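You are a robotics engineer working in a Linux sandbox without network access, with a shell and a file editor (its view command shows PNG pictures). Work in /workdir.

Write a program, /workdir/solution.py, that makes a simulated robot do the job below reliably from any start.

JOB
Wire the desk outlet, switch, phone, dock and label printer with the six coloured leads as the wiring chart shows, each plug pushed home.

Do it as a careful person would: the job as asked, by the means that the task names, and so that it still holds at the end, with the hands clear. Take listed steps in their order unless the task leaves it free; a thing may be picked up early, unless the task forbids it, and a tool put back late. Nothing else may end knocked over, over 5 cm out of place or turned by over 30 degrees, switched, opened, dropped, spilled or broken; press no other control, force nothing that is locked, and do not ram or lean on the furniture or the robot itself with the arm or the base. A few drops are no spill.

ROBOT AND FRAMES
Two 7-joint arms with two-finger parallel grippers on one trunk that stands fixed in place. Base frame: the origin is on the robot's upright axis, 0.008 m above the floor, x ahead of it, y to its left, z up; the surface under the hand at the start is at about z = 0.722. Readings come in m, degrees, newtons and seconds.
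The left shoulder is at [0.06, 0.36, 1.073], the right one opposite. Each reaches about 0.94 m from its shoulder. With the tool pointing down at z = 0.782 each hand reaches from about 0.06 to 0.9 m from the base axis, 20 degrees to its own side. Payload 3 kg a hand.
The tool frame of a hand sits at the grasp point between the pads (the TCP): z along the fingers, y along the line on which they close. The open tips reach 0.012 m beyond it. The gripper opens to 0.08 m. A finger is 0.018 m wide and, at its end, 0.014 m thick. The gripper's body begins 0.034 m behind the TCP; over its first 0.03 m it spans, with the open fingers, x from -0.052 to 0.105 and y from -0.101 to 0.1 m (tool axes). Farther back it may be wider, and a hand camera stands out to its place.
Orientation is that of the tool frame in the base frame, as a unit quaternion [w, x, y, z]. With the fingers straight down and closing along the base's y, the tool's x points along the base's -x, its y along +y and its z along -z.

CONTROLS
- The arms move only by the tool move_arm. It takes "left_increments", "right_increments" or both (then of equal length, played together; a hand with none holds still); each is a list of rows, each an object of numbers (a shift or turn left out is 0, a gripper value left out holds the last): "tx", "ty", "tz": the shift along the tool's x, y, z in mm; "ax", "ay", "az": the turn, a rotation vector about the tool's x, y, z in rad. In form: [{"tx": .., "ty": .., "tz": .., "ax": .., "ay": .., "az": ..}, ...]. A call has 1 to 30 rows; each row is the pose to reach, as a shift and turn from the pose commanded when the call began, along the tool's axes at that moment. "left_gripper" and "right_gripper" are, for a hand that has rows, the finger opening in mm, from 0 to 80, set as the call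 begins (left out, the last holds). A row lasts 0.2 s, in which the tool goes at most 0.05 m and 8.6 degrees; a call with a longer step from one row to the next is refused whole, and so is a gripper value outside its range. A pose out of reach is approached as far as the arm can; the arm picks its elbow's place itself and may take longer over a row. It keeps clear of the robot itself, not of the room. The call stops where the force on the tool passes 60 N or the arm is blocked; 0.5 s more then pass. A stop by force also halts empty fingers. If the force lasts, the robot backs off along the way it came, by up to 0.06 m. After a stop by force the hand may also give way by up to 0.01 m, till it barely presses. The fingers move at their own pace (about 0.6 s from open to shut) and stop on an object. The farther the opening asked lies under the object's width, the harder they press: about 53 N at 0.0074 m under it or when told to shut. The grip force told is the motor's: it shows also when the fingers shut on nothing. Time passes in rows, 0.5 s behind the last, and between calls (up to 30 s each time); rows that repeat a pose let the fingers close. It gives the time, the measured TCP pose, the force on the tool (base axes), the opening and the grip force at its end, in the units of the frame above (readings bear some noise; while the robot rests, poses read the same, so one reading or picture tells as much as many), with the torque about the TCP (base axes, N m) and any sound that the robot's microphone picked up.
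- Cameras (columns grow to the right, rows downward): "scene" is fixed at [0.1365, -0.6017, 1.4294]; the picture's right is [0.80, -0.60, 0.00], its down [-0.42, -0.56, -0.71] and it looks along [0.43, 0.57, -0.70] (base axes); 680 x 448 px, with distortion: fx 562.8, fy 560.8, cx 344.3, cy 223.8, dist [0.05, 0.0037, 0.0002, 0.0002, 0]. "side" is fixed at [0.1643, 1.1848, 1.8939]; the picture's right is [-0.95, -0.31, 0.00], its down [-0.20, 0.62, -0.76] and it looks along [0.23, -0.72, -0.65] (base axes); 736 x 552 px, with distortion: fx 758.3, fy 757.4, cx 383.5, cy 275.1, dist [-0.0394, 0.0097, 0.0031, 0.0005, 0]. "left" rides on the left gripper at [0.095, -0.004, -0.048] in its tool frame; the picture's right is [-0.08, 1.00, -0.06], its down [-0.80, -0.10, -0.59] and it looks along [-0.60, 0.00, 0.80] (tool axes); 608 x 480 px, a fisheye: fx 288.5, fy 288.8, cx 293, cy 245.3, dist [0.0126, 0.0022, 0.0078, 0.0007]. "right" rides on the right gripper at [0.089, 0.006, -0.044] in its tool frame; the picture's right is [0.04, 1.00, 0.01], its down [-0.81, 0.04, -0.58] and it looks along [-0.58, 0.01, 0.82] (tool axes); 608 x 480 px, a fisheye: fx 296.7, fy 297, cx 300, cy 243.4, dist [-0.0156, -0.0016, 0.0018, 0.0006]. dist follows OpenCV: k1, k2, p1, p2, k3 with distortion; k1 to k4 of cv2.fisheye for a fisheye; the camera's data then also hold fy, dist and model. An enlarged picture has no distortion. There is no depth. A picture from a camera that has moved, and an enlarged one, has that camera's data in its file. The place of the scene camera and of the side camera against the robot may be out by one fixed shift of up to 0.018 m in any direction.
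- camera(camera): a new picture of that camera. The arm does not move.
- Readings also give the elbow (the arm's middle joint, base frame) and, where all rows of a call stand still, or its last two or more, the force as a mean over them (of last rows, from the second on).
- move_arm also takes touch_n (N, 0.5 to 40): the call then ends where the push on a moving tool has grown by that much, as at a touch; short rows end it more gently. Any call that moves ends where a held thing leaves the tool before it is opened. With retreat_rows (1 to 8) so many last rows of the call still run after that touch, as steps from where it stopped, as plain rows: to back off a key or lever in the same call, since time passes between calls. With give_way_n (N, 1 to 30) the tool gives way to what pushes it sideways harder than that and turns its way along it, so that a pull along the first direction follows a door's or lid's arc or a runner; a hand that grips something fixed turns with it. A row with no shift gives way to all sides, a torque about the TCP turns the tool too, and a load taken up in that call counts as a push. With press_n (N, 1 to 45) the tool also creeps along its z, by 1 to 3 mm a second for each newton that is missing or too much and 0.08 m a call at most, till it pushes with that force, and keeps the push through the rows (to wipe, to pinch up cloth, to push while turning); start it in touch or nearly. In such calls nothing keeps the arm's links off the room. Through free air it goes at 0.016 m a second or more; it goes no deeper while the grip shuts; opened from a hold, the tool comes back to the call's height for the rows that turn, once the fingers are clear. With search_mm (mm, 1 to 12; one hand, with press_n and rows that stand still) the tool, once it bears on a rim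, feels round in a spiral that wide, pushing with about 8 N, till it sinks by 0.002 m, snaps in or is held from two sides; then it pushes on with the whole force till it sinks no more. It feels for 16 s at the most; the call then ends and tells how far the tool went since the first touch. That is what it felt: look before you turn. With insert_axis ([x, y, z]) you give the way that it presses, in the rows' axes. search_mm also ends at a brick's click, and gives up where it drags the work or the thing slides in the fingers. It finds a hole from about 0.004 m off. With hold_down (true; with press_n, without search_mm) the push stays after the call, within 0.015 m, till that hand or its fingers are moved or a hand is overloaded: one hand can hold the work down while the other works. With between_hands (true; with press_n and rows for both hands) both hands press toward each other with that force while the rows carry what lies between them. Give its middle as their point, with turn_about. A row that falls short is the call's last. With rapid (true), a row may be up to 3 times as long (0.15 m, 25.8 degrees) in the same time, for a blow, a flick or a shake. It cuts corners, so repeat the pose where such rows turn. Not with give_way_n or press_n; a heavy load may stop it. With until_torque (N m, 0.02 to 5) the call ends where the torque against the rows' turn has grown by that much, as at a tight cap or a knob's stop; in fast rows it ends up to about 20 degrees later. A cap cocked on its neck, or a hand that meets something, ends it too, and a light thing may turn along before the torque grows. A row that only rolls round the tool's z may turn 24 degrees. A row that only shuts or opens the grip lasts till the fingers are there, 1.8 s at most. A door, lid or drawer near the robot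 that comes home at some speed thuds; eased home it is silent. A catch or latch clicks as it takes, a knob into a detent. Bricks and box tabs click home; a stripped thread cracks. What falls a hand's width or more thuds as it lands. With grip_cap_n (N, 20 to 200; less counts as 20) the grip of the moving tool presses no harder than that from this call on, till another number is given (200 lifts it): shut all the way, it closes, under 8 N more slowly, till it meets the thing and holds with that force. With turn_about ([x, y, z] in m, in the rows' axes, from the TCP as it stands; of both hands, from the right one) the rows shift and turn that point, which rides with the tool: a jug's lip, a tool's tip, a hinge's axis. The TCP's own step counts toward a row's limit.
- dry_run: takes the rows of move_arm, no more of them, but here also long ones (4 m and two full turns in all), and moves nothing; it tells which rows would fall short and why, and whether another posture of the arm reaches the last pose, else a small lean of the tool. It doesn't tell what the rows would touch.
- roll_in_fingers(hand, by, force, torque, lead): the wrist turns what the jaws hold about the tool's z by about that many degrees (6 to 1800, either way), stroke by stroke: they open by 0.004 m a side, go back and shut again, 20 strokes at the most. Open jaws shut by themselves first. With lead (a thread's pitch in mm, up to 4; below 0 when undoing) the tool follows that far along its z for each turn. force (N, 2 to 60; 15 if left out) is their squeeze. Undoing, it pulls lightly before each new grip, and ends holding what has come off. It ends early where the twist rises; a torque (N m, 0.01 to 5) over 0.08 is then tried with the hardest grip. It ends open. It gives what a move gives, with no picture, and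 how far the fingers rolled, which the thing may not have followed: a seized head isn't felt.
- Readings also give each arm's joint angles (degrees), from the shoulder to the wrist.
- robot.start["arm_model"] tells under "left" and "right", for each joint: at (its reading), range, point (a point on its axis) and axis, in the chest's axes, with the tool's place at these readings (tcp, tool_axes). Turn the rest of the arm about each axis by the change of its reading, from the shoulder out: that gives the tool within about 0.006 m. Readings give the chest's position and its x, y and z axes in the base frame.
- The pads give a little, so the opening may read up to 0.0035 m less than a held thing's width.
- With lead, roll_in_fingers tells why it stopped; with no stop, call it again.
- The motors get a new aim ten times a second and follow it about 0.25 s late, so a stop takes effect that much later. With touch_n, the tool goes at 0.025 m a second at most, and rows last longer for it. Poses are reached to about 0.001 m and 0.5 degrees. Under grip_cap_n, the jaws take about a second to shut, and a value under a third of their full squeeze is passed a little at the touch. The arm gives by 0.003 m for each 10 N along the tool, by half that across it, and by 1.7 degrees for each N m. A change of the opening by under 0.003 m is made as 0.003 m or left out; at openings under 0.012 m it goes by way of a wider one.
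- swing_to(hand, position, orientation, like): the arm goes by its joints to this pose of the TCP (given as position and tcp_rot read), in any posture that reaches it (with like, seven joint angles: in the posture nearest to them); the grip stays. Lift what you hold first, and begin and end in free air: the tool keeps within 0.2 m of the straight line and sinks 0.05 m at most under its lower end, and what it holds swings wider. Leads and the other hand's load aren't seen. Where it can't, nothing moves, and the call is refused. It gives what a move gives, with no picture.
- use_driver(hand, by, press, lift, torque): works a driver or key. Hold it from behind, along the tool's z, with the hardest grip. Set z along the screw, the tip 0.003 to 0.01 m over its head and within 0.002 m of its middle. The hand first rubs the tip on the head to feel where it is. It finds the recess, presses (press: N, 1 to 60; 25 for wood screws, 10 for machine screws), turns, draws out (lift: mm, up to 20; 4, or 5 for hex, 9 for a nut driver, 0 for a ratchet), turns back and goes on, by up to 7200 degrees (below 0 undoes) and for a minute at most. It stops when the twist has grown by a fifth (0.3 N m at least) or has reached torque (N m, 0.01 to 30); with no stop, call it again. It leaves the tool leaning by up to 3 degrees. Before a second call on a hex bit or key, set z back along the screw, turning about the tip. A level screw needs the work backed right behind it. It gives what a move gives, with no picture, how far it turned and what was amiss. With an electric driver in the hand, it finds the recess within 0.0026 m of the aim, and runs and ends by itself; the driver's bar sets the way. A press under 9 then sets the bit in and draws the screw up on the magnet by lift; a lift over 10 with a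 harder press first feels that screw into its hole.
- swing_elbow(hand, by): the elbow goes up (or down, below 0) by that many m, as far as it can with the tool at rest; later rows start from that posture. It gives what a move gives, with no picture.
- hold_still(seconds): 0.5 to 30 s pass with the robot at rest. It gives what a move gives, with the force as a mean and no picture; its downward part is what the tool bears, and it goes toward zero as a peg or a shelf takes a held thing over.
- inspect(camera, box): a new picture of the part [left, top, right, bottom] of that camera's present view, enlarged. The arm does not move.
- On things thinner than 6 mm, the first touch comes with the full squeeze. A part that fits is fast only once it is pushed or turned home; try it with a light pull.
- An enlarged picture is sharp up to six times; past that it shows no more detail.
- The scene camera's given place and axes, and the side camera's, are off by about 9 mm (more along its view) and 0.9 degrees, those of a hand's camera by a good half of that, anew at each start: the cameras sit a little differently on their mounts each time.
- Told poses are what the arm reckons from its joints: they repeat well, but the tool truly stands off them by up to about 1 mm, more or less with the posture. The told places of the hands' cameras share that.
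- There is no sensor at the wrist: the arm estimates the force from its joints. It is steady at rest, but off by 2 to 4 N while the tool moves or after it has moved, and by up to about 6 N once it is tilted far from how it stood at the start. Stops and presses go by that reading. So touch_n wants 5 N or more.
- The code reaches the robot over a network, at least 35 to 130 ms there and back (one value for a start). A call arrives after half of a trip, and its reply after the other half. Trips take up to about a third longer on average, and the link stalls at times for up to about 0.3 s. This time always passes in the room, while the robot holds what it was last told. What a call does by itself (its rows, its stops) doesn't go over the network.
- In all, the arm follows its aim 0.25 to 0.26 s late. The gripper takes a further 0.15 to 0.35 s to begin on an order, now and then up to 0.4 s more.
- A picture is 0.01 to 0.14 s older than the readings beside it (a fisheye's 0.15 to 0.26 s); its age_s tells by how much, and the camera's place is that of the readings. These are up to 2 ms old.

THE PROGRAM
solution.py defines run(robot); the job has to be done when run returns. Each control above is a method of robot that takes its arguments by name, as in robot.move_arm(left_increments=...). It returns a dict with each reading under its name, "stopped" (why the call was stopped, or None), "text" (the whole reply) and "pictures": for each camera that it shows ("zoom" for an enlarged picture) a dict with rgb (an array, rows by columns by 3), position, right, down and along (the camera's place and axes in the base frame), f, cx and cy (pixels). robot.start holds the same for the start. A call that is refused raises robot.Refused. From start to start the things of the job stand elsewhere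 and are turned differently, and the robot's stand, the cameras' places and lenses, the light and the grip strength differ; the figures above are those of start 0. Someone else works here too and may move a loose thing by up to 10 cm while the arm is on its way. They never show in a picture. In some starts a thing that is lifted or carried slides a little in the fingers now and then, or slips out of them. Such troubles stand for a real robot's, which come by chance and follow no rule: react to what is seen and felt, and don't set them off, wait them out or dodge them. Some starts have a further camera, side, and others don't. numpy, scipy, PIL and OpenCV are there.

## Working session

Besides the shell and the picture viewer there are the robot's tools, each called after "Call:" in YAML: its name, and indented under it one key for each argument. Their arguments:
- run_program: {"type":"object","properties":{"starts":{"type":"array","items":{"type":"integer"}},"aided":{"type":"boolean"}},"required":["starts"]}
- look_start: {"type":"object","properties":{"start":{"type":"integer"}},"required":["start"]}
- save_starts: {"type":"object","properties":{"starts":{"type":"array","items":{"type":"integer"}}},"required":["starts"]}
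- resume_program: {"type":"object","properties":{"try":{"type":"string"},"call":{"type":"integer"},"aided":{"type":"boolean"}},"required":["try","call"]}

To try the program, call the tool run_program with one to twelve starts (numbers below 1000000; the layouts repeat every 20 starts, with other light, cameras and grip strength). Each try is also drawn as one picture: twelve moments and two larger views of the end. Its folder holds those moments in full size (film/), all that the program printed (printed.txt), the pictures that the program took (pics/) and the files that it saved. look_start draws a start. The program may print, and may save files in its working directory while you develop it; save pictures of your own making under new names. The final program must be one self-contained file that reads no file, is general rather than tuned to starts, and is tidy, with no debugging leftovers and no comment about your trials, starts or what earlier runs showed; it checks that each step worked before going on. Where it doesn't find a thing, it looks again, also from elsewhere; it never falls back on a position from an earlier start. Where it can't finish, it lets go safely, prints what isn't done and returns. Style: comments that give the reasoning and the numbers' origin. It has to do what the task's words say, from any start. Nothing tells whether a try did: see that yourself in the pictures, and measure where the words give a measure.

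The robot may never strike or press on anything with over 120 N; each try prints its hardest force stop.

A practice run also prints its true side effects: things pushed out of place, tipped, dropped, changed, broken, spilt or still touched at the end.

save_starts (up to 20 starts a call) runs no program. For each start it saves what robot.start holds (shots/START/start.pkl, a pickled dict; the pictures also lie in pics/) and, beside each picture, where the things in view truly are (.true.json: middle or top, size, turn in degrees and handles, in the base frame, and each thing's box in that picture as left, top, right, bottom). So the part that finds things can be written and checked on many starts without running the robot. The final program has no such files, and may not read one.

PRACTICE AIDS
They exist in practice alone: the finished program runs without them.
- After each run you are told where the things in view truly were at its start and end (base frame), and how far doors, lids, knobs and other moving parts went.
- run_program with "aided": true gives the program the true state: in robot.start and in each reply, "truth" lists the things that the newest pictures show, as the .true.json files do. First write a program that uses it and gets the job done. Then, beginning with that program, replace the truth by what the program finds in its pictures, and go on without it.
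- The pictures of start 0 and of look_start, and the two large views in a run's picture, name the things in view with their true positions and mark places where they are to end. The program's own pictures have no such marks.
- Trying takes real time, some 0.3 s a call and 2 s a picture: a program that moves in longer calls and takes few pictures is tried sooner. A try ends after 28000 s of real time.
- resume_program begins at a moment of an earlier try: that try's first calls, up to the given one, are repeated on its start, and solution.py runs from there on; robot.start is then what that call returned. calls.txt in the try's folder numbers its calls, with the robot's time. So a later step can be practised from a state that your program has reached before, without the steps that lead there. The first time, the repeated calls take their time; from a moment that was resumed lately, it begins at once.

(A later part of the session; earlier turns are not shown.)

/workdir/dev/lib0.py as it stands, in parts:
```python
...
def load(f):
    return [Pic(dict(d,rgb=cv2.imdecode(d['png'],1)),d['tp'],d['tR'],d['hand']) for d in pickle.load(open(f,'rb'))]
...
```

```bash
cd /workdir && cat src/b_devices.py
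```

```text
# ------------------------------------------------------------------ the devices

# All sizes are in mm at scale 1, measured in calibrated close views; the scale of the kit at
# hand is measured anew. A device's frame stands on the desk under the middle of its front,
# x into the device, y to the left. `place` is where along the row to begin looking for it.
Model = namedtuple("Model", "width depth height ink loose place pitch ports")
MODELS = {
    "OUTLET": Model(94, 75, 63.0, -1, False, 155, 42, (("DATA", "net"), ("POWER", "power"))),
    "SWITCH": Model(130, 84, 55.4, 1, False, 0, 42, (("POWER", "power"), ("UPLINK", "net"), ("PHONE", "net"))),
    "PHONE": Model(140, 104, 58.0, 1, True, -180, 44, (("NET", "net"), ("AUDIO", "audio"), ("PC", "net"))),
    "DOCK": Model(122, 74, 55.4, 1, False, -335, 40, (("NET", "net"), ("AUDIO", "audio"), ("USB", "usb"))),
    "PRINTER": Model(84, 104, 80.4, -1, True, -465, 0, (("USB", "usb"),)),
}
SOCKET_HEIGHT = 28.6
# Bounds (x, x, y, y, z, z) of the phone's handset, the printer's lid and the other devices' screw tabs.
EXTRAS = {"PHONE": (62, 106, -82, 82, 0, 92), "PRINTER": (40, 104, -36, 36, 0, 101)}
SCREW_TAB = (-20, 0, -10, 10, 0, 3)
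# The rail runs this far behind the fronts of the screwed-down devices.
RAIL = 107.0
MOUTHS = {"net": (12.5, 8.9), "usb": (12.8, 5.3), "power": (6.3, 6.3), "audio": (4.3, 4.3)}
# Width and height of the printed words. The names of the ports stand 10.1 mm behind the top's
# front edge and again, a little smaller, 17.3 mm over their sockets; titles stand 26.4 mm behind it.
TITLES = {"OUTLET": (63.8, 11.2), "SWITCH": (65.5, 12.2), "PHONE": (58.7, 12.1), "DOCK": (48.8, 12.1),
          "PRINTER": (57.2, 9.2)}
ON_TOP = {"DATA": (30.4, 8.2), "POWER": (32.0, 6.4), "UPLINK": (32.3, 6.45), "PHONE": (32.4, 6.95),
          "NET": (23.3, 8.4), "AUDIO": (32.6, 7.55), "PC": (15.1, 8.5), "USB": (23.6, 8.45)}
ON_FRONT = {**ON_TOP, "DATA": (28.8, 7.85), "NET": (22.0, 8.0), "PC": (14.3, 8.1), "USB": (22.3, 8.0)}


def draw_word(word, width, height):
    """The word in a bold grotesque like that of the print, stretched to a size in pixels."""
    page = Image.new("L", (110 * len(word), 140))
    pen, font, x = ImageDraw.Draw(page), ImageFont.load_default(100), 10
    for letter in word:
        pen.text((x, 10), letter, fill=255, font=font, stroke_width=3)
        x += font.getlength(letter) + 4
    glyphs = np.asarray(page.crop(page.getbbox()), np.float32) / 255
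    return cv2.resize(glyphs, (width, height), interpolation=cv2.INTER_AREA)


class Print:
    """Words and socket mouths on a flat face, drawn for matching; u runs right, v down, in mm."""

    FINE = 0.1

    def __init__(self, words, ink, mouths=()):
        boxes = np.array([box for _, *box in [*words, *mouths]])
        low = (boxes[:, :2] - boxes[:, 2:] / 2).min(0) - 4
        high = (boxes[:, :2] + boxes[:, 2:] / 2).max(0) + 4
        self.middle, self.size = (low + high) / 2, high - low
        self.low = low
        v, u = np.indices((self.size[::-1] / self.FINE).astype(int)) * self.FINE + low[::-1, None, None]
        self.drawing = np.zeros(u.shape, np.float32)
        self.marks = []
        for word, *box in words:
            left, top = np.rint((np.array(box[:2]) - np.array(box[2:]) / 2 - low) / self.FINE + 0.5).astype(int)
            width, height = np.rint(np.array(box[2:]) / self.FINE).astype(int)
            self.drawing[top:top + height, left:left + width] = ink * draw_word(word, width, height)
            # Long words count as two marks, so that a single title also fixes the turn.
            halves = (-0.25, 0.25) if box[2] > 45 else (0,)
            self.marks += [(box[0] + k * box[2], box[1], box[2] / len(halves) + 3, box[3] + 3) for k in halves]
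        for kind, x, y, width, height in mouths:
            outside = (np.hypot(u - x, v - y) - width / 2 if width == height
                       else np.maximum(abs(u - x) - width / 2, abs(v - y) - height / 2))
            # A mouth is dark with a 0.6 mm grey rim, which stands out only from a dark case.
            self.drawing[outside < 0.6] = 1.0 if ink > 0 else -0.3
            self.drawing[outside < 0] = -0.3 if ink > 0 else -1.0
            self.marks.append((x, y, width + 4, height + 4))
        self.marks = np.array(self.marks)

    def template(self, box, pixel, angle=0.0):
        """The part (u, v, width, height) with pixels of so many mm, turned by an angle."""
        width, height = int(box[2] / pixel) | 1, int(box[3] / pixel) | 1
        linear = turn("z", angle)[:2, :2] * pixel / self.FINE
        offset = (np.array(box[:2]) - self.low) / self.FINE - linear @ [width // 2, height // 2]
        return cv2.warpAffine(self._softened(round(pixel, 1)), np.c_[linear, offset], (width, height),
                              flags=cv2.INTER_LINEAR | cv2.WARP_INVERSE_MAP)

    @lru_cache(maxsize=None)
    def _softened(self, pixel):
        return blur(self.drawing, 0.7 * pixel / self.FINE)


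def contrast(view, sheet):
    """Brightness on a sheet relative to its surroundings, which takes shadows and glare out."""
    light = np.log(view.flatten(sheet).mean(2) + 15)
    return blur(light, 0.6) - blur(light, 4 * MM / sheet.pixel)


def search_print(view, sheet, face, angles, scales):
    """Where on a sheet a print fits best: score, point of its middle, angle, scale."""
    seen, best = contrast(view, sheet), (-1.0,)
    for angle, scale in itertools.product(angles, scales):
        reach = np.abs(turn("z", angle)[:2, :2]) @ face.size
        drawn = face.template([*face.middle, *reach], sheet.pixel / MM / scale, angle)
        drawn -= blur(drawn, 4 * MM / sheet.pixel)
        # The turned print fills only part of its box: the rest mustn't count against it.
        inside = cv2.dilate((abs(drawn) > 0.1).astype(np.float32), np.ones((3, 3)))
        drawn = (drawn - drawn[inside > 0].mean()) * inside
        energy = cv2.matchTemplate(seen * seen, inside, cv2.TM_CCORR) + inside.sum() * 0.03 ** 2
        score, corner = peak_of(cv2.matchTemplate(seen, drawn, cv2.TM_CCORR) / np.sqrt(energy * (drawn ** 2).sum()))
        if score > best[0]:
            best = (score, sheet.point(corner + np.array(drawn.shape[::-1]) // 2), angle, scale)
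    return best


def match_marks(view, face, plane, scale, slack):
    """Pixels of those marks of a print that show within `slack` of where they should, by index.

    `plane` is the print's frame: x right, y down."""
    sheet = Sheet(plane(np.r_[face.middle, 0] * scale * MM), plane.R[:, 0], plane.R[:, 1],
                  *(face.size * scale * MM + 2 * slack), 0.2 * MM)
    seen, found, room = contrast(view, sheet), {}, int(slack / sheet.pixel)
    for index, mark in enumerate(face.marks):
        drawn = face.template(mark, sheet.pixel / MM / scale)
        half = np.array(drawn.shape[::-1]) // 2
        middle = np.rint(sheet.uv(plane(np.r_[mark[:2], 0] * scale * MM))).astype(int)
        (left, top), (right, bottom) = middle - half - room, middle + half + room + 1
        score, place = peak_of(cv2.matchTemplate(seen[top:bottom, left:right], drawn, cv2.TM_CCOEFF_NORMED))
        point = sheet.point(middle + place - room)
        if score > 0.6 and abs(place - room).max() < room and view.shows(point, 10):
            found[index] = view.project(point)
    return found


class Device:
    def __init__(self, name):
        self.name, self.model = name, MODELS[name]
        self.pose, self.scale, self.seen_by, self.backed_at = None, 1.0, None, None
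        ports = self.model.ports
        self.across = [(k - (len(ports) - 1) / 2) * self.model.pitch for k in range(len(ports))]
        self.top = Print([(name, 0, -26.4, *TITLES[name])]
                         + [(port, u, -10.1, *ON_TOP[port]) for (port, _), u in zip(ports, self.across)],
                         self.model.ink)
        self.front = Print([(port, u, -17.3, *ON_FRONT[port]) for (port, _), u in zip(ports, self.across)],
                           self.model.ink,
                           [(kind, u, 0, *MOUTHS[kind]) for (_, kind), u in zip(ports, self.across)])

    def at(self, x, y, z):
        """A point given in the device's frame, in mm at scale 1."""
        return self.pose(np.array([x, y, z]) * self.scale * MM)

    def plane(self, face):
        if face is self.top:
            return Pose(self.at(0, 0, self.model.height), self.pose.R @ [[0, -1, 0], [-1, 0, 0], [0, 0, -1]])
        # The words and the sockets' rims stand a little proud of the front.
        return Pose(self.at(-0.5, 0, SOCKET_HEIGHT), self.pose.R @ [[0, 0, 1], [-1, 0, 0], [0, -1, 0]])

    def mark_points(self, face):
        return self.plane(face)(np.c_[face.marks[:, :2], np.zeros(len(face.marks))] * self.scale * MM)

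    @property
    def label(self):
        return self.plane(self.top)(np.r_[self.top.middle, 0] * self.scale * MM)

    def socket(self, index):
        return Pose(self.at(0, -self.across[index], SOCKET_HEIGHT), self.pose.R)

    def search(self, view, reach, swing, sizes=(1.0,)):
        """Look for the top's print within `reach` and `swing` degrees of the present pose.

        A print that looks larger than it should, by one of the `sizes`, is that much nearer."""
        before, eye = self.pose, view.pose.p
        for pixel, angles in ((0.9 * MM, np.arange(-swing, swing + 1, 3.0)), (0.4 * MM, np.arange(-2, 2.1, 0.5))):
            sheet = Sheet.level(self.label, self.pose.yaw, 0.15 + 2 * reach, 0.13 + 2 * reach, pixel)
            score, point, angle, scale = search_print(view, sheet, self.top, angles, self.scale * np.array(sizes))
            self.pose = Pose(self.pose.p, turn("z", angle) @ self.pose.R)
            self.pose = self.pose.shifted(eye + (point - eye) * self.scale / scale - self.label)
            reach, sizes = 0.0, (1.0,)
        # The right print scores 0.7 and more, other words and clutter under 0.45.
        if score < 0.52:
            self.pose = before
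        return score >= 0.52

    def sight(self, view, face, slack=3 * MM):
        return view, face, match_marks(view, face, self.plane(face), self.scale, slack)

    def fit(self, sightings, free="xyzt"):
        """Adjust x, y, z, turn and scale, as far as named, to sighted marks; gives the misfit."""
        sightings = [s for s in sightings if s[2]]
        if sum(len(marks) for _, _, marks in sightings) < (len(free) + 2) // 2:
            return np.inf
        pose, scale = self.pose, self.scale

        def misses(values):
            x, y, z, t, s = (dict(zip(free, values)).get(key, 0.0) for key in "xyzts")
            self.pose, self.scale = pose.nudged(np.array([x * MM, y * MM, z * MM, 0, 0, t / 100])), scale + s / 100
            return np.concatenate([np.cross(self.mark_points(face)[list(marks)] - view.pose.p,
                                            view.rays(list(marks.values()))) for view, face, marks in sightings])

        best = least_squares(lambda values: misses(values).ravel() / MM, np.zeros(len(free)),
                             loss="soft_l1", f_scale=0.3)
        return float(np.median(norm(misses(best.x))))


def fit_mount(sightings, height=None):
    """The error of a hand camera's mount that makes all rays to each mark meet, and their miss.

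    Pictures fix the error along the fingers poorly; a height of the marks, felt by touch, does it well."""
    marks = sorted({index for _, _, found in sightings for index in found})
    marks = [index for index in marks if sum(index in found for _, _, found in sightings) >= 4]
    seen = np.array([[index in found for index in marks] for _, _, found in sightings])
    rays = np.array([view.rays([found.get(index, view.centre) for index in marks]) @ view.pose.R
                     for view, _, found in sightings])

    def misses(fix):
        cameras = [view.told.nudged(fix) for view, _, _ in sightings]
        along = np.array([ray @ camera.R.T for ray, camera in zip(rays, cameras)])
        origins = np.array([camera.p for camera in cameras])
        across = (np.eye(3) - along[..., None] * along[..., None, :]) * seen[..., None, None]
        points = np.linalg.solve(across.sum(0), np.einsum("kjab,kb->ja", across, origins)[..., None])[..., 0]
        if height is not None:
            points[:, 2] = height
        return np.einsum("kjab,kjb->kja", across, points - origins[:, None])[seen]

    best = least_squares(lambda fix: misses(fix).ravel() / MM, np.zeros(6), x_scale=0.01, loss="soft_l1", f_scale=0.4)
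    return best.x, float(np.median(norm(misses(best.x))))
```

```bash
cd /workdir && cat src/d_plugs.py; cat dev/rec.py dev/m_all.py dev/resume.sh dev/m_resume.py dev/m_probe.py dev/sum.py dev/joints.py
```

```text
# ------------------------------------------------------------------ the plugs

# In mm at scale 1, from calibrated close views: width, height and corner radius of the body, and
# length, width and height of the nose. A plug's frame lies in the middle of its
# body, x toward the nose and z up.
Shape = namedtuple("Shape", "width height corner nose nose_width nose_height")
SHAPES = {"net": Shape(15.4, 13.4, 1.3, 12.5, 11.7, 8.1), "usb": Shape(17.3, 10.6, 1.3, 9.0, 12.0, 4.5),
          "power": Shape(12.4, 11.6, 3.0, 9.0, 5.5, 5.5), "audio": Shape(11.4, 10.4, 3.0, 13.3, 3.5, 3.5)}
BODY, BOOT, CORD = 26.6, 8.6, 4.0


def ramp(values, zero, one):
    return np.clip((values - zero) / (one - zero), 0, 1)


@lru_cache(maxsize=8)
def likeness(view, pixel):
    """For each lead's colour, a map from 0 to 1 of how much a picture looks like it."""
    rgb = blur(view.rgb.astype(np.float32), 0.8) + 4
    light = rgb.mean(2)
    # Most of any picture is desk or hand, both grey: the median tint is the camera's cast.
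    rgb /= np.median((rgb / light[..., None])[::4, ::4].reshape(-1, 3), 0)
    hue, saturation = hue_and_saturation(rgb)
    vivid = ramp(saturation, 0.22, 0.45)
    # Between the fingers, where the view is closest, a plug's glossy top mirrors them and looks dull.
    tinted = ramp(saturation, 0.08, 0.22) if pixel < 0.15 * MM else vivid
    maps = {colour: tinted * ramp(abs(wrap(hue - middle)), 36, 24) for colour, middle in HUES.items()}
    # Black and white are judged against the desk round about, as the arms cast wide shadows.
    small = cv2.resize(light, None, fx=pixel / (2 * MM), fy=pixel / (2 * MM), interpolation=cv2.INTER_AREA)
    desk = cv2.resize(cv2.medianBlur(np.clip(small, 0, 255).astype(np.uint8), 23).astype(np.float32), light.shape[::-1])
    maps["black"] = (1 - vivid) * ramp(light / desk, 0.7, 0.5)
    maps["white"] = (1 - vivid) * ramp(light / desk, 1.02, 1.12)
    # A white cord may be no lighter than the desk, but it is lighter than its own shaded flanks.
    disk = cv2.getStructuringElement(cv2.MORPH_ELLIPSE, (int(6 * MM / pixel) | 1,) * 2)
    ridge = ramp(light / cv2.morphologyEx(light, cv2.MORPH_OPEN, disk), 1.04, 1.1)
    maps["white cord"] = (1 - vivid) * ridge * ramp(light / np.maximum(desk, 0.6 * np.median(desk)), 0.85, 0.95)
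    maps["black cord"] = (1 - vivid) * ramp(light / desk, 0.55, 0.4)
    return maps


def rounded_pixel(view, point):
    """A pixel's size in steps of 1.4, so that the maps made for one point serve for others."""
    return 2 ** (round(2 * np.log2(view.pixel_at(point))) / 2)


def likeness_at(view, point):
    return likeness(view, rounded_pixel(view, point))


def plug_kernels(shape, pixel):
    """Filters for a plug seen from above, by heading: body and boot alike, their flanks and the nose not."""
    reach = int(34 / pixel)
    v, u = np.mgrid[-reach:reach + 1, -reach:reach + 1] * pixel
    for angle in range(-180, 180, 6):
        x, y = np.tensordot(turn("z", -angle)[:2, :2], [-v, -u], 1)
        side, behind = abs(y) - shape.width / 2, -x - BODY / 2
        zones = ((1.0, (abs(x) < BODY / 2 - 1) & (side < -1)),
                 (0.5, (behind > 0) & (behind < BOOT + 5) & (abs(y) < CORD / 2)),
                 (-0.6, (abs(x) < BODY / 2) & (side > 2) & (side < 6)),
                 (-0.5, (behind > 3) & (behind < BOOT + 5) & (abs(y) > 4.5) & (abs(y) < 9)),
                 (-0.6, (x > BODY / 2 + 2) & (x < BODY / 2 + 9) & (abs(y) < 3)))
        yield angle, sum(weight * zone / zone.sum() for weight, zone in zones).astype(np.float32) / 1.5


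def spot_plugs(view, sheet, colour, scale):
    """Likely plugs of a colour on a level sheet, as (score, pose), the best first."""
    seen = view.flatten(sheet, likeness_at(view, sheet.centre)[colour], cv2.BORDER_CONSTANT)
    angles, kernels = zip(*plug_kernels(SHAPES[LEADS[colour]], sheet.pixel / MM / scale))
    scores = np.array([cv2.filter2D(seen, -1, kernel) for kernel in kernels])
    best = scores.max(0) * view.shows(sheet.points(), 20 * MM / view.pixel_at(sheet.centre))
    peaks = (best > 0.42) & (best == cv2.dilate(best, np.ones((int(19 * MM / sheet.pixel),) * 2)))
    found = [(best[v, u], Pose(sheet.point((u, v)), turn("z", heading(-sheet.axes[1]) + angles[scores[:, v, u].argmax()])))
             for v, u in zip(*np.nonzero(peaks))]
    return sorted(found, key=lambda plug: -plug[0])


def rounded_box(size, radius):
    """Points on the corners of a box with round edges."""
    steps = np.array([step for step in itertools.product(range(5), repeat=3) if sum(step) == 4], float)
    corner = np.array(size) / 2 - radius + radius * unit(steps)
    return np.concatenate([corner * signs for signs in itertools.product((-1, 1), repeat=3)])


@lru_cache(maxsize=None)
def plug_parts(colour, scale):
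    """Points whose convex hulls are a plug's body, nose, boot and the first bit of its cord."""
    shape, angles = SHAPES[LEADS[colour]], np.radians(np.arange(0, 360, 20))

    def section(x, width, height):
        if width == height:
            return np.c_[np.full(len(angles), x), np.cos(angles) * width / 2, np.sin(angles) * width / 2]
        return np.array([[x, y * width / 2, z * height / 2] for y in (-1, 1) for z in (-1, 1)])

    tip, size = BODY / 2 + shape.nose, np.array([shape.nose_width, shape.nose_height])
    # The last 2 mm of a nose taper; the boot is a cone from 7.3 to 5.2 mm across.
    parts = ([rounded_box((BODY, shape.width, shape.height), shape.corner)],
             [section(BODY / 2, *size), section(tip - 2, *size), section(tip, *(size - 1.8))],
             [section(-BODY / 2, 7.3, 7.3), section(-BODY / 2 - BOOT, 5.2, 5.2)],
             [section(-BODY / 2 - BOOT, CORD, CORD), section(-BODY / 2 - BOOT - 20, 2 * CORD, 2 * CORD) - 2 * UP])
    return [np.concatenate(part) * scale * MM for part in parts]


def inside_hull(points, corners):
    """How far, in pixels, points lie inside the convex hull of the corners."""
    lines = ConvexHull(corners).equations
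    return -(points @ lines[:, :2].T + lines[:, 2]).max(1)


def outline(view, parts, pose, spacing, nose=True):
    """Points along the plug's outline in a view, in its own frame; outward normals; which are on the nose."""
    eye, pixel = pose.local(view.pose.p), view.pixel_at(pose.p)
    pictured, found = [view.project(pose(part)) for part in parts], []
    for index, covers in enumerate(((2, 3), (0,), (0, 3))):
        ring = ConvexHull(pictured[index]).vertices
        ring = np.r_[ring, ring[0]]
        way = np.r_[0, np.cumsum(norm(np.diff(pictured[index][ring], axis=0)))] * pixel
        stations = np.arange(0, way[-1], spacing)
        points = np.array([np.interp(stations, way, values) for values in parts[index][ring].T]).T
        along = np.diff(parts[index][ring], axis=0)[np.searchsorted(way, stations, "right") - 1]
        uv, shows = view.project(pose(points)), np.full(len(points), nose or index != 1)
        for other in covers:
            shows &= inside_hull(uv, pictured[other]) * pixel < -0.3 * MM
        found.append(np.c_[points, unit(np.cross(along, points - eye)), np.full(len(points), index == 1)][shows])
    found = np.concatenate(found)
    return found[:, :3], found[:, 3:6], found[:, 6] > 0


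def edge_evidence(view, colour, points, normals, metal, band, reach):
    """From 0 to 1, how much the picture looks like the plug's rim at steps of band / 2 along the normals."""
    image = edge_layers(view, colour, rounded_pixel(view, points[0]), band)
    along = unit(np.cross(normals, points - view.pose.p))
    lines = points[:, None] + normals[:, None] * np.arange(-reach - 4, reach + 5)[:, None] * band / 2
    strip = np.mean([cv2.remap(image, view.project(lines + along[:, None] * k * 0.4 * MM).astype(np.float32), None,
                               cv2.INTER_LINEAR, borderMode=cv2.BORDER_REPLICATE) for k in (-1, 0, 1)], 0)
    step = norm(strip[:, 3:-5, :3] - strip[:, 5:-3, :3])
    # Weak and strong edges count nearly alike, down to the level of the grain.
    edge = step / (ndimage.maximum_filter1d(step, 7) + 0.04)
    inner, outer = strip[:, :-8, 3], strip[:, 8:, 3]
    alike = np.where(metal[:, None], 1 - inner, (1 + inner - outer) / 2 * (0.5 + 0.5 * inner))
    # White and black differ so little from desk and fingers that mostly their edges have to tell.
    by_colour = 0.9 if colour in HUES else 0.5
    return edge * (1 - by_colour + by_colour * alike)


@lru_cache(maxsize=12)
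def edge_layers(view, colour, pixel, band):
    layers = blur(np.dstack([view.rgb.astype(np.float32), likeness(view, pixel)[colour]]), max(0.4 * band / pixel, 0.5))
    layers[..., :3] = np.log(layers[..., :3] + 12)
    return layers


def fit_plug(views, colour, scale, guess, spread, floor=-np.inf, bands=(2.4, 1.5, 1.0, 0.7), nose=True):
    """The pose whose outline lies best on the edges in the views, and how well, from 0 to 1.

    A cloud of poses round the guess (spread: mm and degrees along its axes) is drawn again and
    again round its best members, while the edges are sought in ever narrower bands (mm)."""
    parts, dice, pose = plug_parts(colour, scale), np.random.default_rng(0), guess
    spread = np.r_[np.array(spread[:3]) * MM, np.radians(spread[3:])]
    reach, half = 12, parts[0].max(0)
    for band in np.array(bands) * MM:
        tables, slopes = [], []
        for view in views:
            points, normals, metal = outline(view, parts, pose, 2 * bands[-1] * MM, nose)
            tables.append(edge_evidence(view, colour, pose(points), normals @ pose.R.T, metal, band, reach))
            slopes.append(np.c_[normals, np.cross(points, normals)] / (band / 2))
        table, slopes, so_far = np.concatenate(tables).astype(np.float32), np.concatenate(slopes), guess.twist_to(pose)

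        def match(twists):
            columns = (twists @ slopes.T + reach).astype(np.float32)
            return cv2.remap(table, columns, np.indices(columns.shape, np.float32)[1], cv2.INTER_LINEAR).mean(1)

        middle, root = np.zeros(6), np.diag(spread * np.sqrt(band / MM / bands[0]))
        for _ in range(8):
            twists = middle + dice.standard_normal((500, 6)) @ root.T
            upward = pose.R[2] + np.cross(pose.R[2], twists[:, 3:])
            sunk = floor - (pose(twists[:, :3])[:, 2] - abs(upward) @ half)
            merit = match(twists) - 0.03 * np.maximum(sunk / MM - 1.5, 0) - 0.004 * norm((so_far + twists) / spread) ** 2
            best = twists[np.argsort(merit)[-30:]]
            root = np.linalg.cholesky(0.8 * (best - middle).T @ (best - middle) / len(best) + 0.2 * root @ root.T)
            middle = best.mean(0)
        pose = pose.nudged(middle)
    return float(match(middle[None])[0]), pose


Plug = namedtuple("Plug", "colour score pose")
# In three views real plugs fit with 0.6 to 0.8, bends of cord and clutter with 0.4 at most.
GOOD_FIT = 0.5
# In one view from afar, uncovered plugs fit with 0.58 and more, other things seldom with 0.5.
SURE_GUESS = 0.56


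def find_plugs(views, sheet, colours, scale, floor):
    """The plugs that the first view shows on a sheet near the desk, fitted in all the views."""
    plugs, eye = [], views[0].pose.p
    for colour in colours:
        for likely, guess in spot_plugs(views[0], sheet, colour, scale)[:4]:
            if likely < 0.52:
                break
            fits = []
            for height in (7 * MM, 18 * MM, 29 * MM):
                place = eye + (guess.p - eye) * (floor + height - eye[2]) / (guess.p[2] - eye[2])
                fits.append(fit_plug([view for view in views if view.shows(place, 20)], colour, scale,
                                     Pose(place, guess.R), (3, 3, 5, 25, 10, 10), floor))
                if fits[-1][0] > 0.66:
                    break
            score, pose = max(fits, key=lambda fit: fit[0])
            if score > GOOD_FIT and all(norm(pose.p - other.pose.p) > 9 * MM for other in plugs):
                plugs.append(Plug(colour, score, pose))
    return plugs


def guess_plugs(view, sheet, colour, scale):
    """What may be plugs on a sheet, by one view."""
    fits = [fit_plug([view], colour, scale, guess, (3, 3, 0.1, 15, 3, 10), bands=(2.4, 1.5, 1.0))
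            for likely, guess in spot_plugs(view, sheet, colour, scale)[:7] if likely > 0.52]
    return [Plug(colour, score, pose) for score, pose in fits if score > 0.45]


def box_points(low, high, spacing):
    axes = [np.linspace(a, b, int((b - a) / spacing) + 2) for a, b in zip(low, high)]
    return np.stack(np.meshgrid(*axes), -1).reshape(-1, 3)


def plug_points(plug, scale, margin=0.0):
    """Points that fill a plug's body, and others that fill its nose."""
    shape = SHAPES[LEADS[plug.colour]]
    body, nose = np.array([BODY, shape.width, shape.height]) / 2 + margin, np.array(shape[3:6]) / 2 + margin
    return [plug.pose((box_points(-half, half, 2.0) + [middle, 0, 0]) * scale * MM)
            for half, middle in ((body, 0), (nose, (BODY + shape.nose) / 2))]


def carve_cords(views, sheet, plugs, scale, floor):
    """By colour, the points over a sheet where two views show a cord, and the rest at least a plug hiding it."""
    layers = np.array([sheet.points() + UP * (floor + height * MM - sheet.centre[2]) for height in range(2, 46, 2)])
    grid, looks = np.concatenate(layers), dict.fromkeys(LEADS, 0)
    pixels = {view: view.project(grid).astype(np.float32) for view in views}
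    for view, colour in itertools.product(views, LEADS):
        maps = likeness_at(view, sheet.centre)
        votes = np.where(maps.get(colour + " cord", maps[colour]) > 0.8, 1, -9).astype(np.float32)
        for plug in plugs:
            for part, mistakable in zip(plug_parts(plug.colour, scale * 1.08), (plug.colour == colour, colour not in HUES)):
                hull = cv2.convexHull(view.project(plug.pose(part)).astype(np.int32))
                hidden = cv2.fillConvexPoly(np.zeros(votes.shape, np.uint8), hull, 1) > 0
                votes[hidden] = 0 if mistakable else np.maximum(votes[hidden], 0)
        looks[colour] += cv2.remap(votes, pixels[view], None, cv2.INTER_NEAREST)
    cords = {}
    for colour in LEADS:
        # Glints and shadows leave only crumbs; 15 mm of a cord fill some 70 points.
        pieces, _ = ndimage.label((looks[colour] >= 2).reshape(layers.shape[:3]), np.ones((3, 3, 3)))
        cords[colour] = layers[(pieces > 0) & (np.bincount(pieces.ravel())[pieces] > 70)]
    return cords


def cord_points(view, sheet, colour):
    maps = likeness_at(view, sheet.centre)
    return sheet.points()[view.flatten(sheet, maps.get(colour + " cord", maps[colour]), cv2.BORDER_CONSTANT) > 0.6]


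def cord_start(plug, scale, height=None):
    """The pose, pointing along the cord, where that leaves a plug's boot, or at a height under there."""
    start = plug.pose @ Pose([-(BODY / 2 + BOOT + 2) * scale * MM, 0, 0], turn("z", 180))
    return start.shifted(UP * (height - start.p[2])) if height else start


def follow_cord(points, start):
    """Poses 4 mm apart along a cord, from a pose whose x points along it."""
    way = [start]
    # A whole cord takes some 80 steps.
    while len(way) < 86:
        x, y, z = way[-1].local(points).T
        # Keeping the direction finds the way through crossings and across hidden stretches.
        for fan in (0.35, 0.8):
            onward = (x > 2 * MM) & (x < 25 * MM) & (np.hypot(y, z / 1.5) < 2.5 * MM + fan * x)
            if onward.sum() >= 5:
                break
        else:
            break
        spot = points[onward & (x < np.sort(x[onward])[4] + 4 * MM)].mean(0)
        ahead = unit(1.5 * way[-1].ahead + unit(spot - way[-1].p))
        way.append(Pose(spot, turn("z", heading(ahead)) @ turn("y", -np.degrees(np.arcsin(ahead[2])))))
    return way
import sys, sol, pickle, os, cv2, numpy as np, copyreg, time, glob, functools
np.set_printoptions(precision=4,suppress=True,linewidth=170)
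def _mkview(d,png,p,R):
    v=sol.View(dict(d,rgb=cv2.imdecode(png,1))); v.pose=sol.Pose(p,R); return v
def _redview(v):
    if not hasattr(v,'png'): v.png=cv2.imencode('.png',v.rgb)[1]
    return _mkview,({k:x for k,x in v.shot.items() if k!='rgb'},v.png,v.pose.p,v.pose.R)
copyreg.pickle(sol.View,_redview)
_devs={}
def _mkdev(name,pose,scale):
    import copy
    if name not in _devs: _devs[name]=sol.Device(name)
    d=object.__new__(sol.Device); d.__dict__.update(_devs[name].__dict__); d.pose,d.scale=pose,scale; return d
copyreg.pickle(sol.Device,lambda d:(_mkdev,(d.name,d.pose,d.scale)))
def _state(o): return {k:v for k,v in o.__dict__.items() if k not in('robot','lens','reading','views')}
sol.Hand.__getstate__=_state; sol.Desk.__getstate__=_state
_n=[0]
def keep(tag,**kw):
    os.makedirs('keep',exist_ok=True); _n[0]+=1
    pickle.dump(kw,open(f'keep/{_n[0]:03d}_{tag}.pkl','wb')); return _n[0]
def kept(pattern): 
    for f in sorted(glob.glob('/workdir/runs/'+pattern)): yield f,pickle.load(open(f,'rb'))
sys.tracebacklimit=6
def log(*a):
    with open('log.txt','a') as f: print(*a,file=f)
def ypr(p,frame=None):
    R=p.R if frame is None else frame.R.T@p.R
    return np.round(sol.Rotation.from_matrix(R).as_euler('ZYX',degrees=True),1)
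def draw_fit(v,colour,scale,pose,crop=0.035,size=240,label='',nose=True,spacing=0.0014):
    P=sol.outline(v,sol.plug_parts(colour,scale),pose,spacing,nose)[0]
    c=v.project(pose.p); k=size/2/(crop/v.pixel_at(pose.p))
    M=np.array([[-k,0,size/2+k*c[0]],[0,-k,size/2+k*c[1]]])
    im=cv2.warpAffine(v.rgb[...,::-1].copy(),M,(size,size),flags=cv2.INTER_LINEAR)
    im=np.clip(im*(200/max(np.percentile(im,98),1)),0,255).astype(np.uint8)
    for u in v.project(pose(P)): cv2.circle(im,np.rint((M@np.r_[u,1])*16).astype(int),14,(255,0,255),-1,cv2.LINE_AA,4)
    cv2.putText(im,label,(2,12),0,0.42,(0,255,255),1)
    return im
_t0=time.time(); ROBOT=[None]; NCALL=[0]
def _fmt(a):
    if isinstance(a,np.ndarray): return '['+' '.join('%.1f'%v for v in a.ravel())+']'
    if isinstance(a,tuple) and a and isinstance(a[0],float): return _fmt(np.array(a))
    if isinstance(a,float): return '%.2f'%a
    return str(a)
def trace(tag,*a,**k):
    extra=''
    if k: extra='#%d'%keep(tag,**k)
    if tag=='plan':
        g=k['grasp']; extra+=' ypr'+_fmt(ypr(k['plug'].pose,k['desk'].row))
        if g: H=sol.as_gripped(g.pose,sol.upright(k['plug'],1)[0]); G=H.inverse(); extra+=' cost %.1f crowd %.1f lean %.0f grip%s open %.0f stance%s'%(g.cost,g.crowding,np.degrees(np.arcsin(G.R[0,2])),_fmt(G.p*1000),g.opening*1000,_fmt(ypr(g.pose@H,k['desk'].row)))
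        else: extra+=' NO GRASP'
    if tag in('scan','study'): extra+=' '+' '.join('%s%.2f%s'%(p.colour[:3],p.score,np.rint(k['desk'].row.local(p.pose.p)*1000).astype(int).tolist()) for p in k['plugs']).replace(', ',',')
    log('%d|%ds'%(NCALL[0],time.time()-_t0),tag,*map(_fmt,a),extra)
class Counted:
    def __init__(s,r): s.r=r
    def __getattr__(s,n):
        f=getattr(s.r,n)
        if n in('start','Refused'): return f
        def g(**k):
            NCALL[0]+=1; r=f(**k); t=r.get('text','')
            odd=[l for l in t.splitlines() if not l.startswith(('time_s','left_','right_','chest','heard: snap','picture')) and l.strip() and 'allow a turn' not in l]
            if n=='move_arm':
                h='left' if 'left_increments' in k else 'right'
                with open('moves.txt','a') as o: print(NCALL[0],h,len(k[h+'_increments']),{a:b for a,b in k.items() if 'incr' not in a and 'axis' not in a},r[h+'_position'],r[h+'_ft_force'],r[h+'_opening'],r[h+'_grip_force'],r[h+'_joint angles'],odd,file=o)
            return r
        return g
def pic(path,fix=np.zeros(6)):
    import json
    d=json.load(open(path[:-4]+'.json')); d['rgb']=cv2.imread(path)[...,::-1].copy(); return sol.View(d,fix)

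class Enough(Exception): pass
def restore(robot,run,call,results=99):
    import re
    n=[int(m[1]) for l in open(f'/workdir/runs/{run}/log.txt') for m in [re.search(r'#(\d+)',l)] if m and int(l.split('|')[0])<=call and l.split()[1] not in('pinch',)][-1]
    w=next(kept(f'{run}/keep/{n:03d}_*'))[1]['desk']; R=Counted(robot); NCALL[0]=call
    new=sol.Wirer(R)
    for h,o in zip(new.hands,w.hands): h.fix=o.fix
    for k,v in w.__dict__.items():
        if k not in('left','right','hands','active'): setattr(new,k,v)
    for d in new.devices.values(): d.seen_by=None
    count=[0]
    def tr(tag,*a,**k):
        trace(tag,*a,**k); count[0]+=tag=='RESULT'
        if count[0]>=results: raise sol.Stuck('enough')
    sol.trace=tr
    return new
def run(robot):
    sol.trace=rec.trace
    sol.run(Counted(robot))
#!/bin/bash
# resume.sh RUN CALL [max results] [keep setbacks 0/1] -> dev solution.py for resume_program
cat > /workdir/dev/m_resume.py <<P
def run(robot):
    w=restore(robot,'$1',$2,${3:-99})
    if not ${4:-0}: w.setbacks=[]
    try: w.wire()
    except Stuck as e: print('STUCK',e)
    print('home',sum(map(w.is_home,w.colours)))
P
/workdir/dev/build.sh dev/m_resume.py
def run(robot):
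    w=restore(robot,'012_start19',537,2)
    if not 0: w.setbacks=[]
    try: w.wire()
    except Stuck as e: print('STUCK',e)
    print('home',sum(map(w.is_home,w.colours)))
def run(robot):
    R=Counted(robot); r=R.hold_still(seconds=0.5); h=Hand(R,'right',r)
    def st(t): print(t,h.pose.p,np.rint(h.joints),h.reading['right_elbow'],h.reading['time_s'])
    for k in range(4):
        for yaw,el in ((-50,54),(0,84),(50,54)):
            h.move(h.viewpoint(np.array([0.46,-0.3,0.73]),0.23,yaw,el,min(72-el,5)))
        h.move(Pose([0.62,-0.1,0.87],tool_axes(0,5)),rest=3); st('drift')
        if k==1:
            r=R.swing_elbow(hand='right',by=0.3); print(r['text'][-500:]); h.reading=r; st('elbow'); h.move(rest=3); st('rest')
    for k in range(5):
        for yaw,el in ((-50,54),(0,84),(50,54)):
            h.move(h.viewpoint(np.array([0.42,-0.34,0.73]),0.23,yaw,el,min(72-el,5)))
        h.move(Pose([0.6,-0.4,0.87],tool_axes(0,22)),rest=3); st('drift')
    h.move(Pose([0.54,-0.38,0.99],tool_axes(0,-12)),rest=3); st('over')
    h.raise_elbow(); st('elbow'); h.first_joints[2]+=0; 
    h.unwind(); st('unwind'); print(h.reading['text'][-400:]); h.move(rest=3); st('rest')
import sys,re
args=sys.argv[1:]; only='-f' in args; args=[a for a in args if a!='-f']
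for run in args:
    print('==',run); cur=[]; last=None; rep=0
    for l in open(f'/workdir/runs/{run}/log.txt'):
        w=l.split()
        if len(w)<2: continue
        B=re.findall(r'\[[^\]]*\]',l); t=w[1]
        if t=='CHOSE': cur=[w[0].split('|')[0],re.sub(r"[(',)]",'',w[2][:3]+' '+w[3][:6]+w[4])]; port=w[4][0]
        elif t=='study': cur.append(w[2])
        elif t=='plan': cur.append(re.sub(r'\.\d','',B[0]+B[1]).replace(' ',',')+('cov ' if 'True' in l else '')+''.join(re.findall(r'crowd \S+ lean \S+|NO GRASP',l)).replace('crowd ','c').replace(' lean ','l'))
        elif t=='hover' and float(w[2])<0.55: cur.append('HOVER'+w[2])
        elif t=='gripped' and abs(float(w[2])+1-float(w[3]))>1: cur.append('GRIP%s/%s'%(w[2],w[3]))
        elif t=='fits' and float(w[9])>float(w[2])+0.12: cur.append('SLIP'+B[1])
        elif t=='held': cur.append('h'+w[2]+w[-1])
        elif t=='push': cur.append('%s:%s%s'%(w[2],B[0][1:].split()[0],'*' if w[-1]!='0' else ''))
        elif t=='search': cur.append('S'+w[2]+':'+B[0][1:].split()[0])
        elif t=='touched': cur.append('TOUCH'+B[0].split()[-1][:-1])
        elif t=='pinch': cur.append('PINCH'+' '.join(w[2:5]))
        elif t=='carried' and w[2]=='False': cur.append('CARRYSTOP')
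        elif t=='backed' and cur: cur.append('BACK')
        elif t=='measure' and cur and any(':' in c for c in cur):
            m=re.search(r' %s (\S+) \[(\S+)'%port,l); cur.append('=>%s(%s)'%(m[2],m[1]))
        elif t=='RESULT':
            key=(cur[1],len(cur)); rep=rep+1 if key==last else 0; last=key
            if rep<2 and not(only and w[-1]=='True' and not re.search('SLIP|S20|S44|STOP',' '.join(cur))): print(*cur,'' if w[-1]=='True' else 'X')
            cur=[]
import re,sys,glob,numpy as np
for f in sorted(glob.glob(f'/workdir/runs/{sys.argv[1]}/moves.txt')):
    J={'left':[],'right':[]}
    for l in open(f):
        B=re.findall(r'\[[^\[\]]*\]',l); w=l.split(); j=np.rint(eval(B[2])).astype(int)
        if len(sys.argv)>2 and w[1]==sys.argv[2] and J[w[1]] and (abs(j-J[w[1]][-1])[[0,2,4]].max()>int(sys.argv[3])): print(w[0],w[2],B[0],J[w[1]][-1].tolist(),'->',j.tolist())
        J[w[1]].append(j)
    print(f[14:25],*(h+' '+' '.join('%d..%d'%(a,b) for a,b in zip(np.min(v,0),np.max(v,0))) for h,v in J.items()))
```

```bash
cd /workdir && python3 dev/joints.py '017_*' 2>&1 | tail -12; python3 - <<'E' 2>&1 | tail -30
import pickle
s=pickle.load(open('shots/0/start.pkl','rb'))
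for h in ('left','right'):
    m=s['arm_model'][h]
    print(h, m if not isinstance(m,dict) else '')
    if isinstance(m,dict):
        for k,v in m.items():
            if isinstance(v,list) and isinstance(v[0],dict):
                for j in v: print(' ',j)
            else: print(k,v)
E
cat runs/018*/printed.txt | cut -c1-200 | head -50
```

```text
017_start20 left -22..43 -12..48 -26..24 73..161 -29..20 -2..81 -67..109 right -147..33 -42..50 -26..162 89..162 -103..58 -27..69 -51..119
017_start21 left -111..31 -92..36 -27..132 103..174 -56..114 -11..103 -93..88 right -142..63 -52..60 -33..148 73..152 -70..62 -10..77 -66..119
017_start22 left -9..161 -70..63 -131..16 60..142 -70..55 17..82 -78..88 right -139..37 -56..73 -18..140 61..142 -78..43 5..89 -47..107
017_start23 left -9..77 -30..61 -68..18 63..142 -33..39 18..78 -60..77 right -164..50 -51..52 -42..159 77..168 -165..32 -34..70 -61..120
017_start24 left -10..164 -52..45 -158..27 86..165 -92..81 -1..71 -80..119 right -130..55 -44..83 -34..146 83..160 -102..75 -23..97 -88..119
017_start25 left -17..32 -24..35 -24..27 115..150 -51..38 6..65 -43..79 right -6..49 -13..48 -36..12 69..142 -14..30 5..81 -42..71
017_start26 left -33..54 -14..66 -40..31 64..143 -42..37 -20..81 -72..97 right -127..44 -66..60 -30..147 61..149 -60..78 1..82 -94..119
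017_start27 left -7..31 -11..60 -18..19 62..142 -21..14 18..73 -40..76 right -12..26 -11..51 -12..15 76..142 -21..25 8..78 -42..74
017_start28 left -14..60 -25..60 -64..19 60..142 -27..31 14..88 -57..85 right -141..33 -68..67 -20..142 58..143 -71..56 10..85 -64..110
017_start33 left -16..42 -12..42 -27..19 82..162 -36..27 -7..74 -52..90 right -82..76 -19..57 -55..56 84..161 -61..31 -22..69 -68..119
017_start35 left -23..56 -18..48 -53..23 79..160 -42..30 -4..71 -53..104 right -135..51 -14..64 -22..112 60..142 -78..18 -10..83 -54..115
017_start36 left -3..41 -12..70 -21..19 57..142 -20..10 28..68 -38..78 right -13..19 -11..43 -15..9 88..142 -22..31 4..74 -51..66
left 
at [22.4, 1.38, 6.72, 128.17, -0.3, 50.45, 29.28]
range [[-164.0, 164.0], [-99.0, 99.0], [-164.0, 164.0], [6.0, 174.0], [-164.0, 164.0], [-33.0, 179.0], [-209.0, 119.0]]
point [[0.06, 0.36, 0.0], [0.06, 0.36, 0.0], [0.067, 0.3571, 0.3159], [0.1391, 0.317, 0.3139], [0.4434, 0.1469, 0.1331], [0.4434, 0.1469, 0.1331], [0.5202, 0.1039, 0.0261]]
axis [[0.0, 0.0, -1.0], [0.381, 0.9246, 0.0], [-0.0223, 0.0092, -0.9997], [0.4865, 0.8737, -0.0028], [-0.6728, 0.3768, 0.6367], [0.4895, 0.872, 0.0012], [-0.0006, -0.0011, 1.0]]
slides [False, False, False, False, False, False, False]
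tcp [0.5203, 0.104, -0.0739]
tool_axes [[-1.0, 0.0005, -0.0006], [0.0005, 1.0, 0.0011], [0.0006, 0.0011, -1.0]]
right 
at [-0.43, -1.39, -0.17, 130.75, 0.0, 50.67, -0.62]
range [[-164.0, 164.0], [-99.0, 99.0], [-164.0, 164.0], [6.0, 174.0], [-164.0, 164.0], [-33.0, 179.0], [-209.0, 119.0]]
point [[0.06, -0.36, 0.0], [0.06, -0.36, 0.0], [0.0524, -0.3599, 0.3159], [0.1348, -0.3608, 0.3179], [0.484, -0.3645, 0.1381], [0.484, -0.3645, 0.1381], [0.5719, -0.3654, 0.0311]]
axis [[0.0, 0.0, 1.0], [0.0075, 1.0, 0.0], [-0.0242, 0.0002, 0.9997], [0.0105, 0.9999, 0.0001], [0.7731, -0.0081, -0.6342], [0.0105, 0.9999, 0.0001], [-0.0007, 0.0001, -1.0]]
slides [False, False, False, False, False, False, False]
tcp [0.5719, -0.3654, -0.0689]
tool_axes [[-1.0, -0.0004, 0.0007], [-0.0004, 1.0, 0.0001], [-0.0007, 0.0001, -1.0]]
drift [ 0.6203 -0.1002  0.8695] [ -2.  29.  27. 115. -25.  37.  42.] [0.279, -0.3279, 1.3128] 12.2
drift [ 0.62   -0.0995  0.8699] [ -1.  29.  26. 115. -25.  36.  42.] [0.2777, -0.3257, 1.3138] 21.9
ow: [0.1301, 0.3109, 1.3879]
right_position: [0.62, -0.0996, 0.87]
right_tcp_rot: [0.043, 0.003, 0.999, 0.0]
right_ft_force: [0.0, 0.2, 1.0]
right_wrist_torque: [-0.08, -0.14, -0.02]
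right_opening: 0.08
right_grip_force: 0.0
right_joint angles: [-0.6, 28.9, 26.4, 115.2, -24.6, 36.4, 42.3]
right_elbow: [0.2777, -0.3257, 1.3138]
right hand out of reach, approached as far as the arm can: row 1
chest position: [-0.0003, -0.0002, 1.0731]
chest axes: [[1.0, 0.0, 0.0], [0.0, 1.0, 0.0], [0.0, 0.0, 1.0]]
elbow [ 0.62   -0.0996  0.87  ] [ -1.  29.  26. 115. -25.  36.  42.] [0.2777, -0.3257, 1.3138] 22.8
rest [ 0.62   -0.0996  0.8699] [ -1.  29.  26. 115. -25.  36.  42.] [0.2777, -0.3257, 1.3138] 24.0
drift [ 0.6196 -0.1002  0.8691] [ -2.  29.  27. 115. -26.  36.  42.] [0.2789, -0.3281, 1.3129] 34.1
drift [ 0.62   -0.0998  0.8691] [ -1.  29.  27. 115. -26.  37.  43.] [0.2791, -0.328, 1.313] 44.0
drift [ 0.6003 -0.3997  0.87  ] [  5.  16.  -5. 141.  31.   2. -30.] [0.226, -0.351, 1.3541] 53.3
drift [ 0.6004 -0.3997  0.8699] [ 126.  -23. -139.  136.  -63.   10.   44.] [0.2111, -0.4748, 1.3389] 62.5
drift [ 0.6004 -0.4001  0.87  ] [ 152.  -17. -162.  141.  -31.    1.   20.] [0.2201, -0.4169, 1.352] 71.9
drift [ 0.6002 -0.4002  0.8695] [ 152.  -17. -162.  141.  -34.    2.   22.] [0.2198, -0.4181, 1.3521] 81.2
drift [ 0.6003 -0.4003  0.8693] [ 151.  -17. -162.  141.  -34.    2.   21.] [0.221, -0.4179, 1.3511] 90.5
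over [ 0.54   -0.3797  0.9903] [ 128.   -1. -131.  128.   -1.   63.   -1.] [0.1459, -0.3681, 1.3879] 92.7
elbow [ 0.54   -0.3797  0.9903] [ 128.   -1. -131.  128.   -1.   63.   -1.] [0.1459, -0.3681, 1.3879] 92.7
unwind [ 0.54   -0.3801  0.9905] [ 146.   -1. -148.  128.   -1.   63.   -2.] [0.1458, -0.3658, 1.3878] 97.2
ion: [0.54, -0.3801, 0.9905]
right_tcp_rot: [-0.104, 0.0, 0.995, 0.001]
right_ft_force: [-1.7, -1.5, 1.7]
right_wrist_torque: [0.04, -0.38, 0.03]
right_opening: 0.08
right_grip_force: 0.1
right_joint angles: [146.2, -0.8, -148.4, 128.2, -0.8, 63.1, -1.7]
right_elbow: [0.1458, -0.3658, 1.3878]
chest position: [-0.0003, -0.0002, 1.0731]
chest axes: [[1.0, 0.0, 0.0], [0.0, 1.0, 0.0], [0.0, 0.0, 1.0]]
rest [ 0.5401 -0.3802  0.9905] [ 146.   -1. -148.  128.   -1.   63.   -2.] [0.1458, -0.3658, 1.3878] 98.3
```

```bash
cd /workdir && python3 dev/joints.py '017_start23' right 35 2>&1 | tail -70
```

```text
50 13 [0.6378, -0.2976, 0.921] [-6, 20, 8, 119, -4, 41, -45] -> [-9, 16, 12, 123, 32, 40, -12]
177 14 [0.5853, -0.0396, 0.8756] [-2, 19, 5, 128, -2, 29, -10] -> [37, 27, -5, 112, -4, 41, 97]
372 21 [0.5362, -0.3687, 0.8569] [-21, 3, 14, 151, 7, 23, -52] -> [41, 16, -37, 139, -19, 34, 118]
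599 14 [0.4699, -0.5502, 0.9998] [-26, 29, 57, 105, -18, 69, 48] -> [-67, -14, 42, 142, 12, 50, -34]
603 11 [0.614, -0.4041, 0.871] [-67, -14, 42, 142, 12, 50, -34] -> [-44, 23, 39, 128, -32, 33, 54]
607 15 [0.5835, -0.1848, 0.8767] [-61, 28, 52, 129, -36, 33, 3] -> [-19, 22, 38, 126, -30, 39, 102]
613 18 [0.5204, -0.1043, 0.8689] [-53, 28, 63, 135, -42, 34, 2] -> [-13, 21, 42, 131, -32, 38, 114]
631 2 [0.3867, -0.3773, 0.8563] [-37, 11, 23, 164, -40, 7, 37] -> [-47, -12, 51, 168, 27, 22, -10]
636 14 [0.4698, -0.5507, 1.0002] [-25, 28, 55, 105, -17, 69, 47] -> [-62, -14, 37, 142, 11, 49, -33]
640 14 [0.5465, -0.202, 0.8758] [-62, -14, 37, 142, 11, 49, -33] -> [-34, 21, 52, 134, -36, 37, 106]
650 15 [0.436, -0.3175, 0.8762] [-71, 37, 63, 127, -51, 40, 12] -> [-111, 12, 113, 160, -36, 28, 96]
652 12 [0.5063, -0.3603, 0.8925] [-111, 12, 113, 160, -36, 28, 96] -> [-79, 27, 77, 138, -30, 53, 32]
654 12 [0.4161, -0.3761, 0.8765] [-79, 27, 77, 138, -30, 53, 32] -> [-115, 35, 97, 162, -59, 36, -3]
784 9 [0.4307, -0.3283, 0.8844] [-137, -32, 127, 122, -119, -32, 119] -> [-146, -16, 142, 132, -156, -33, 119]
017_start23 left -9..77 -30..61 -68..18 63..142 -33..39 18..78 -60..77 right -164..50 -51..52 -42..159 77..168 -165..32 -34..70 -61..120
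```

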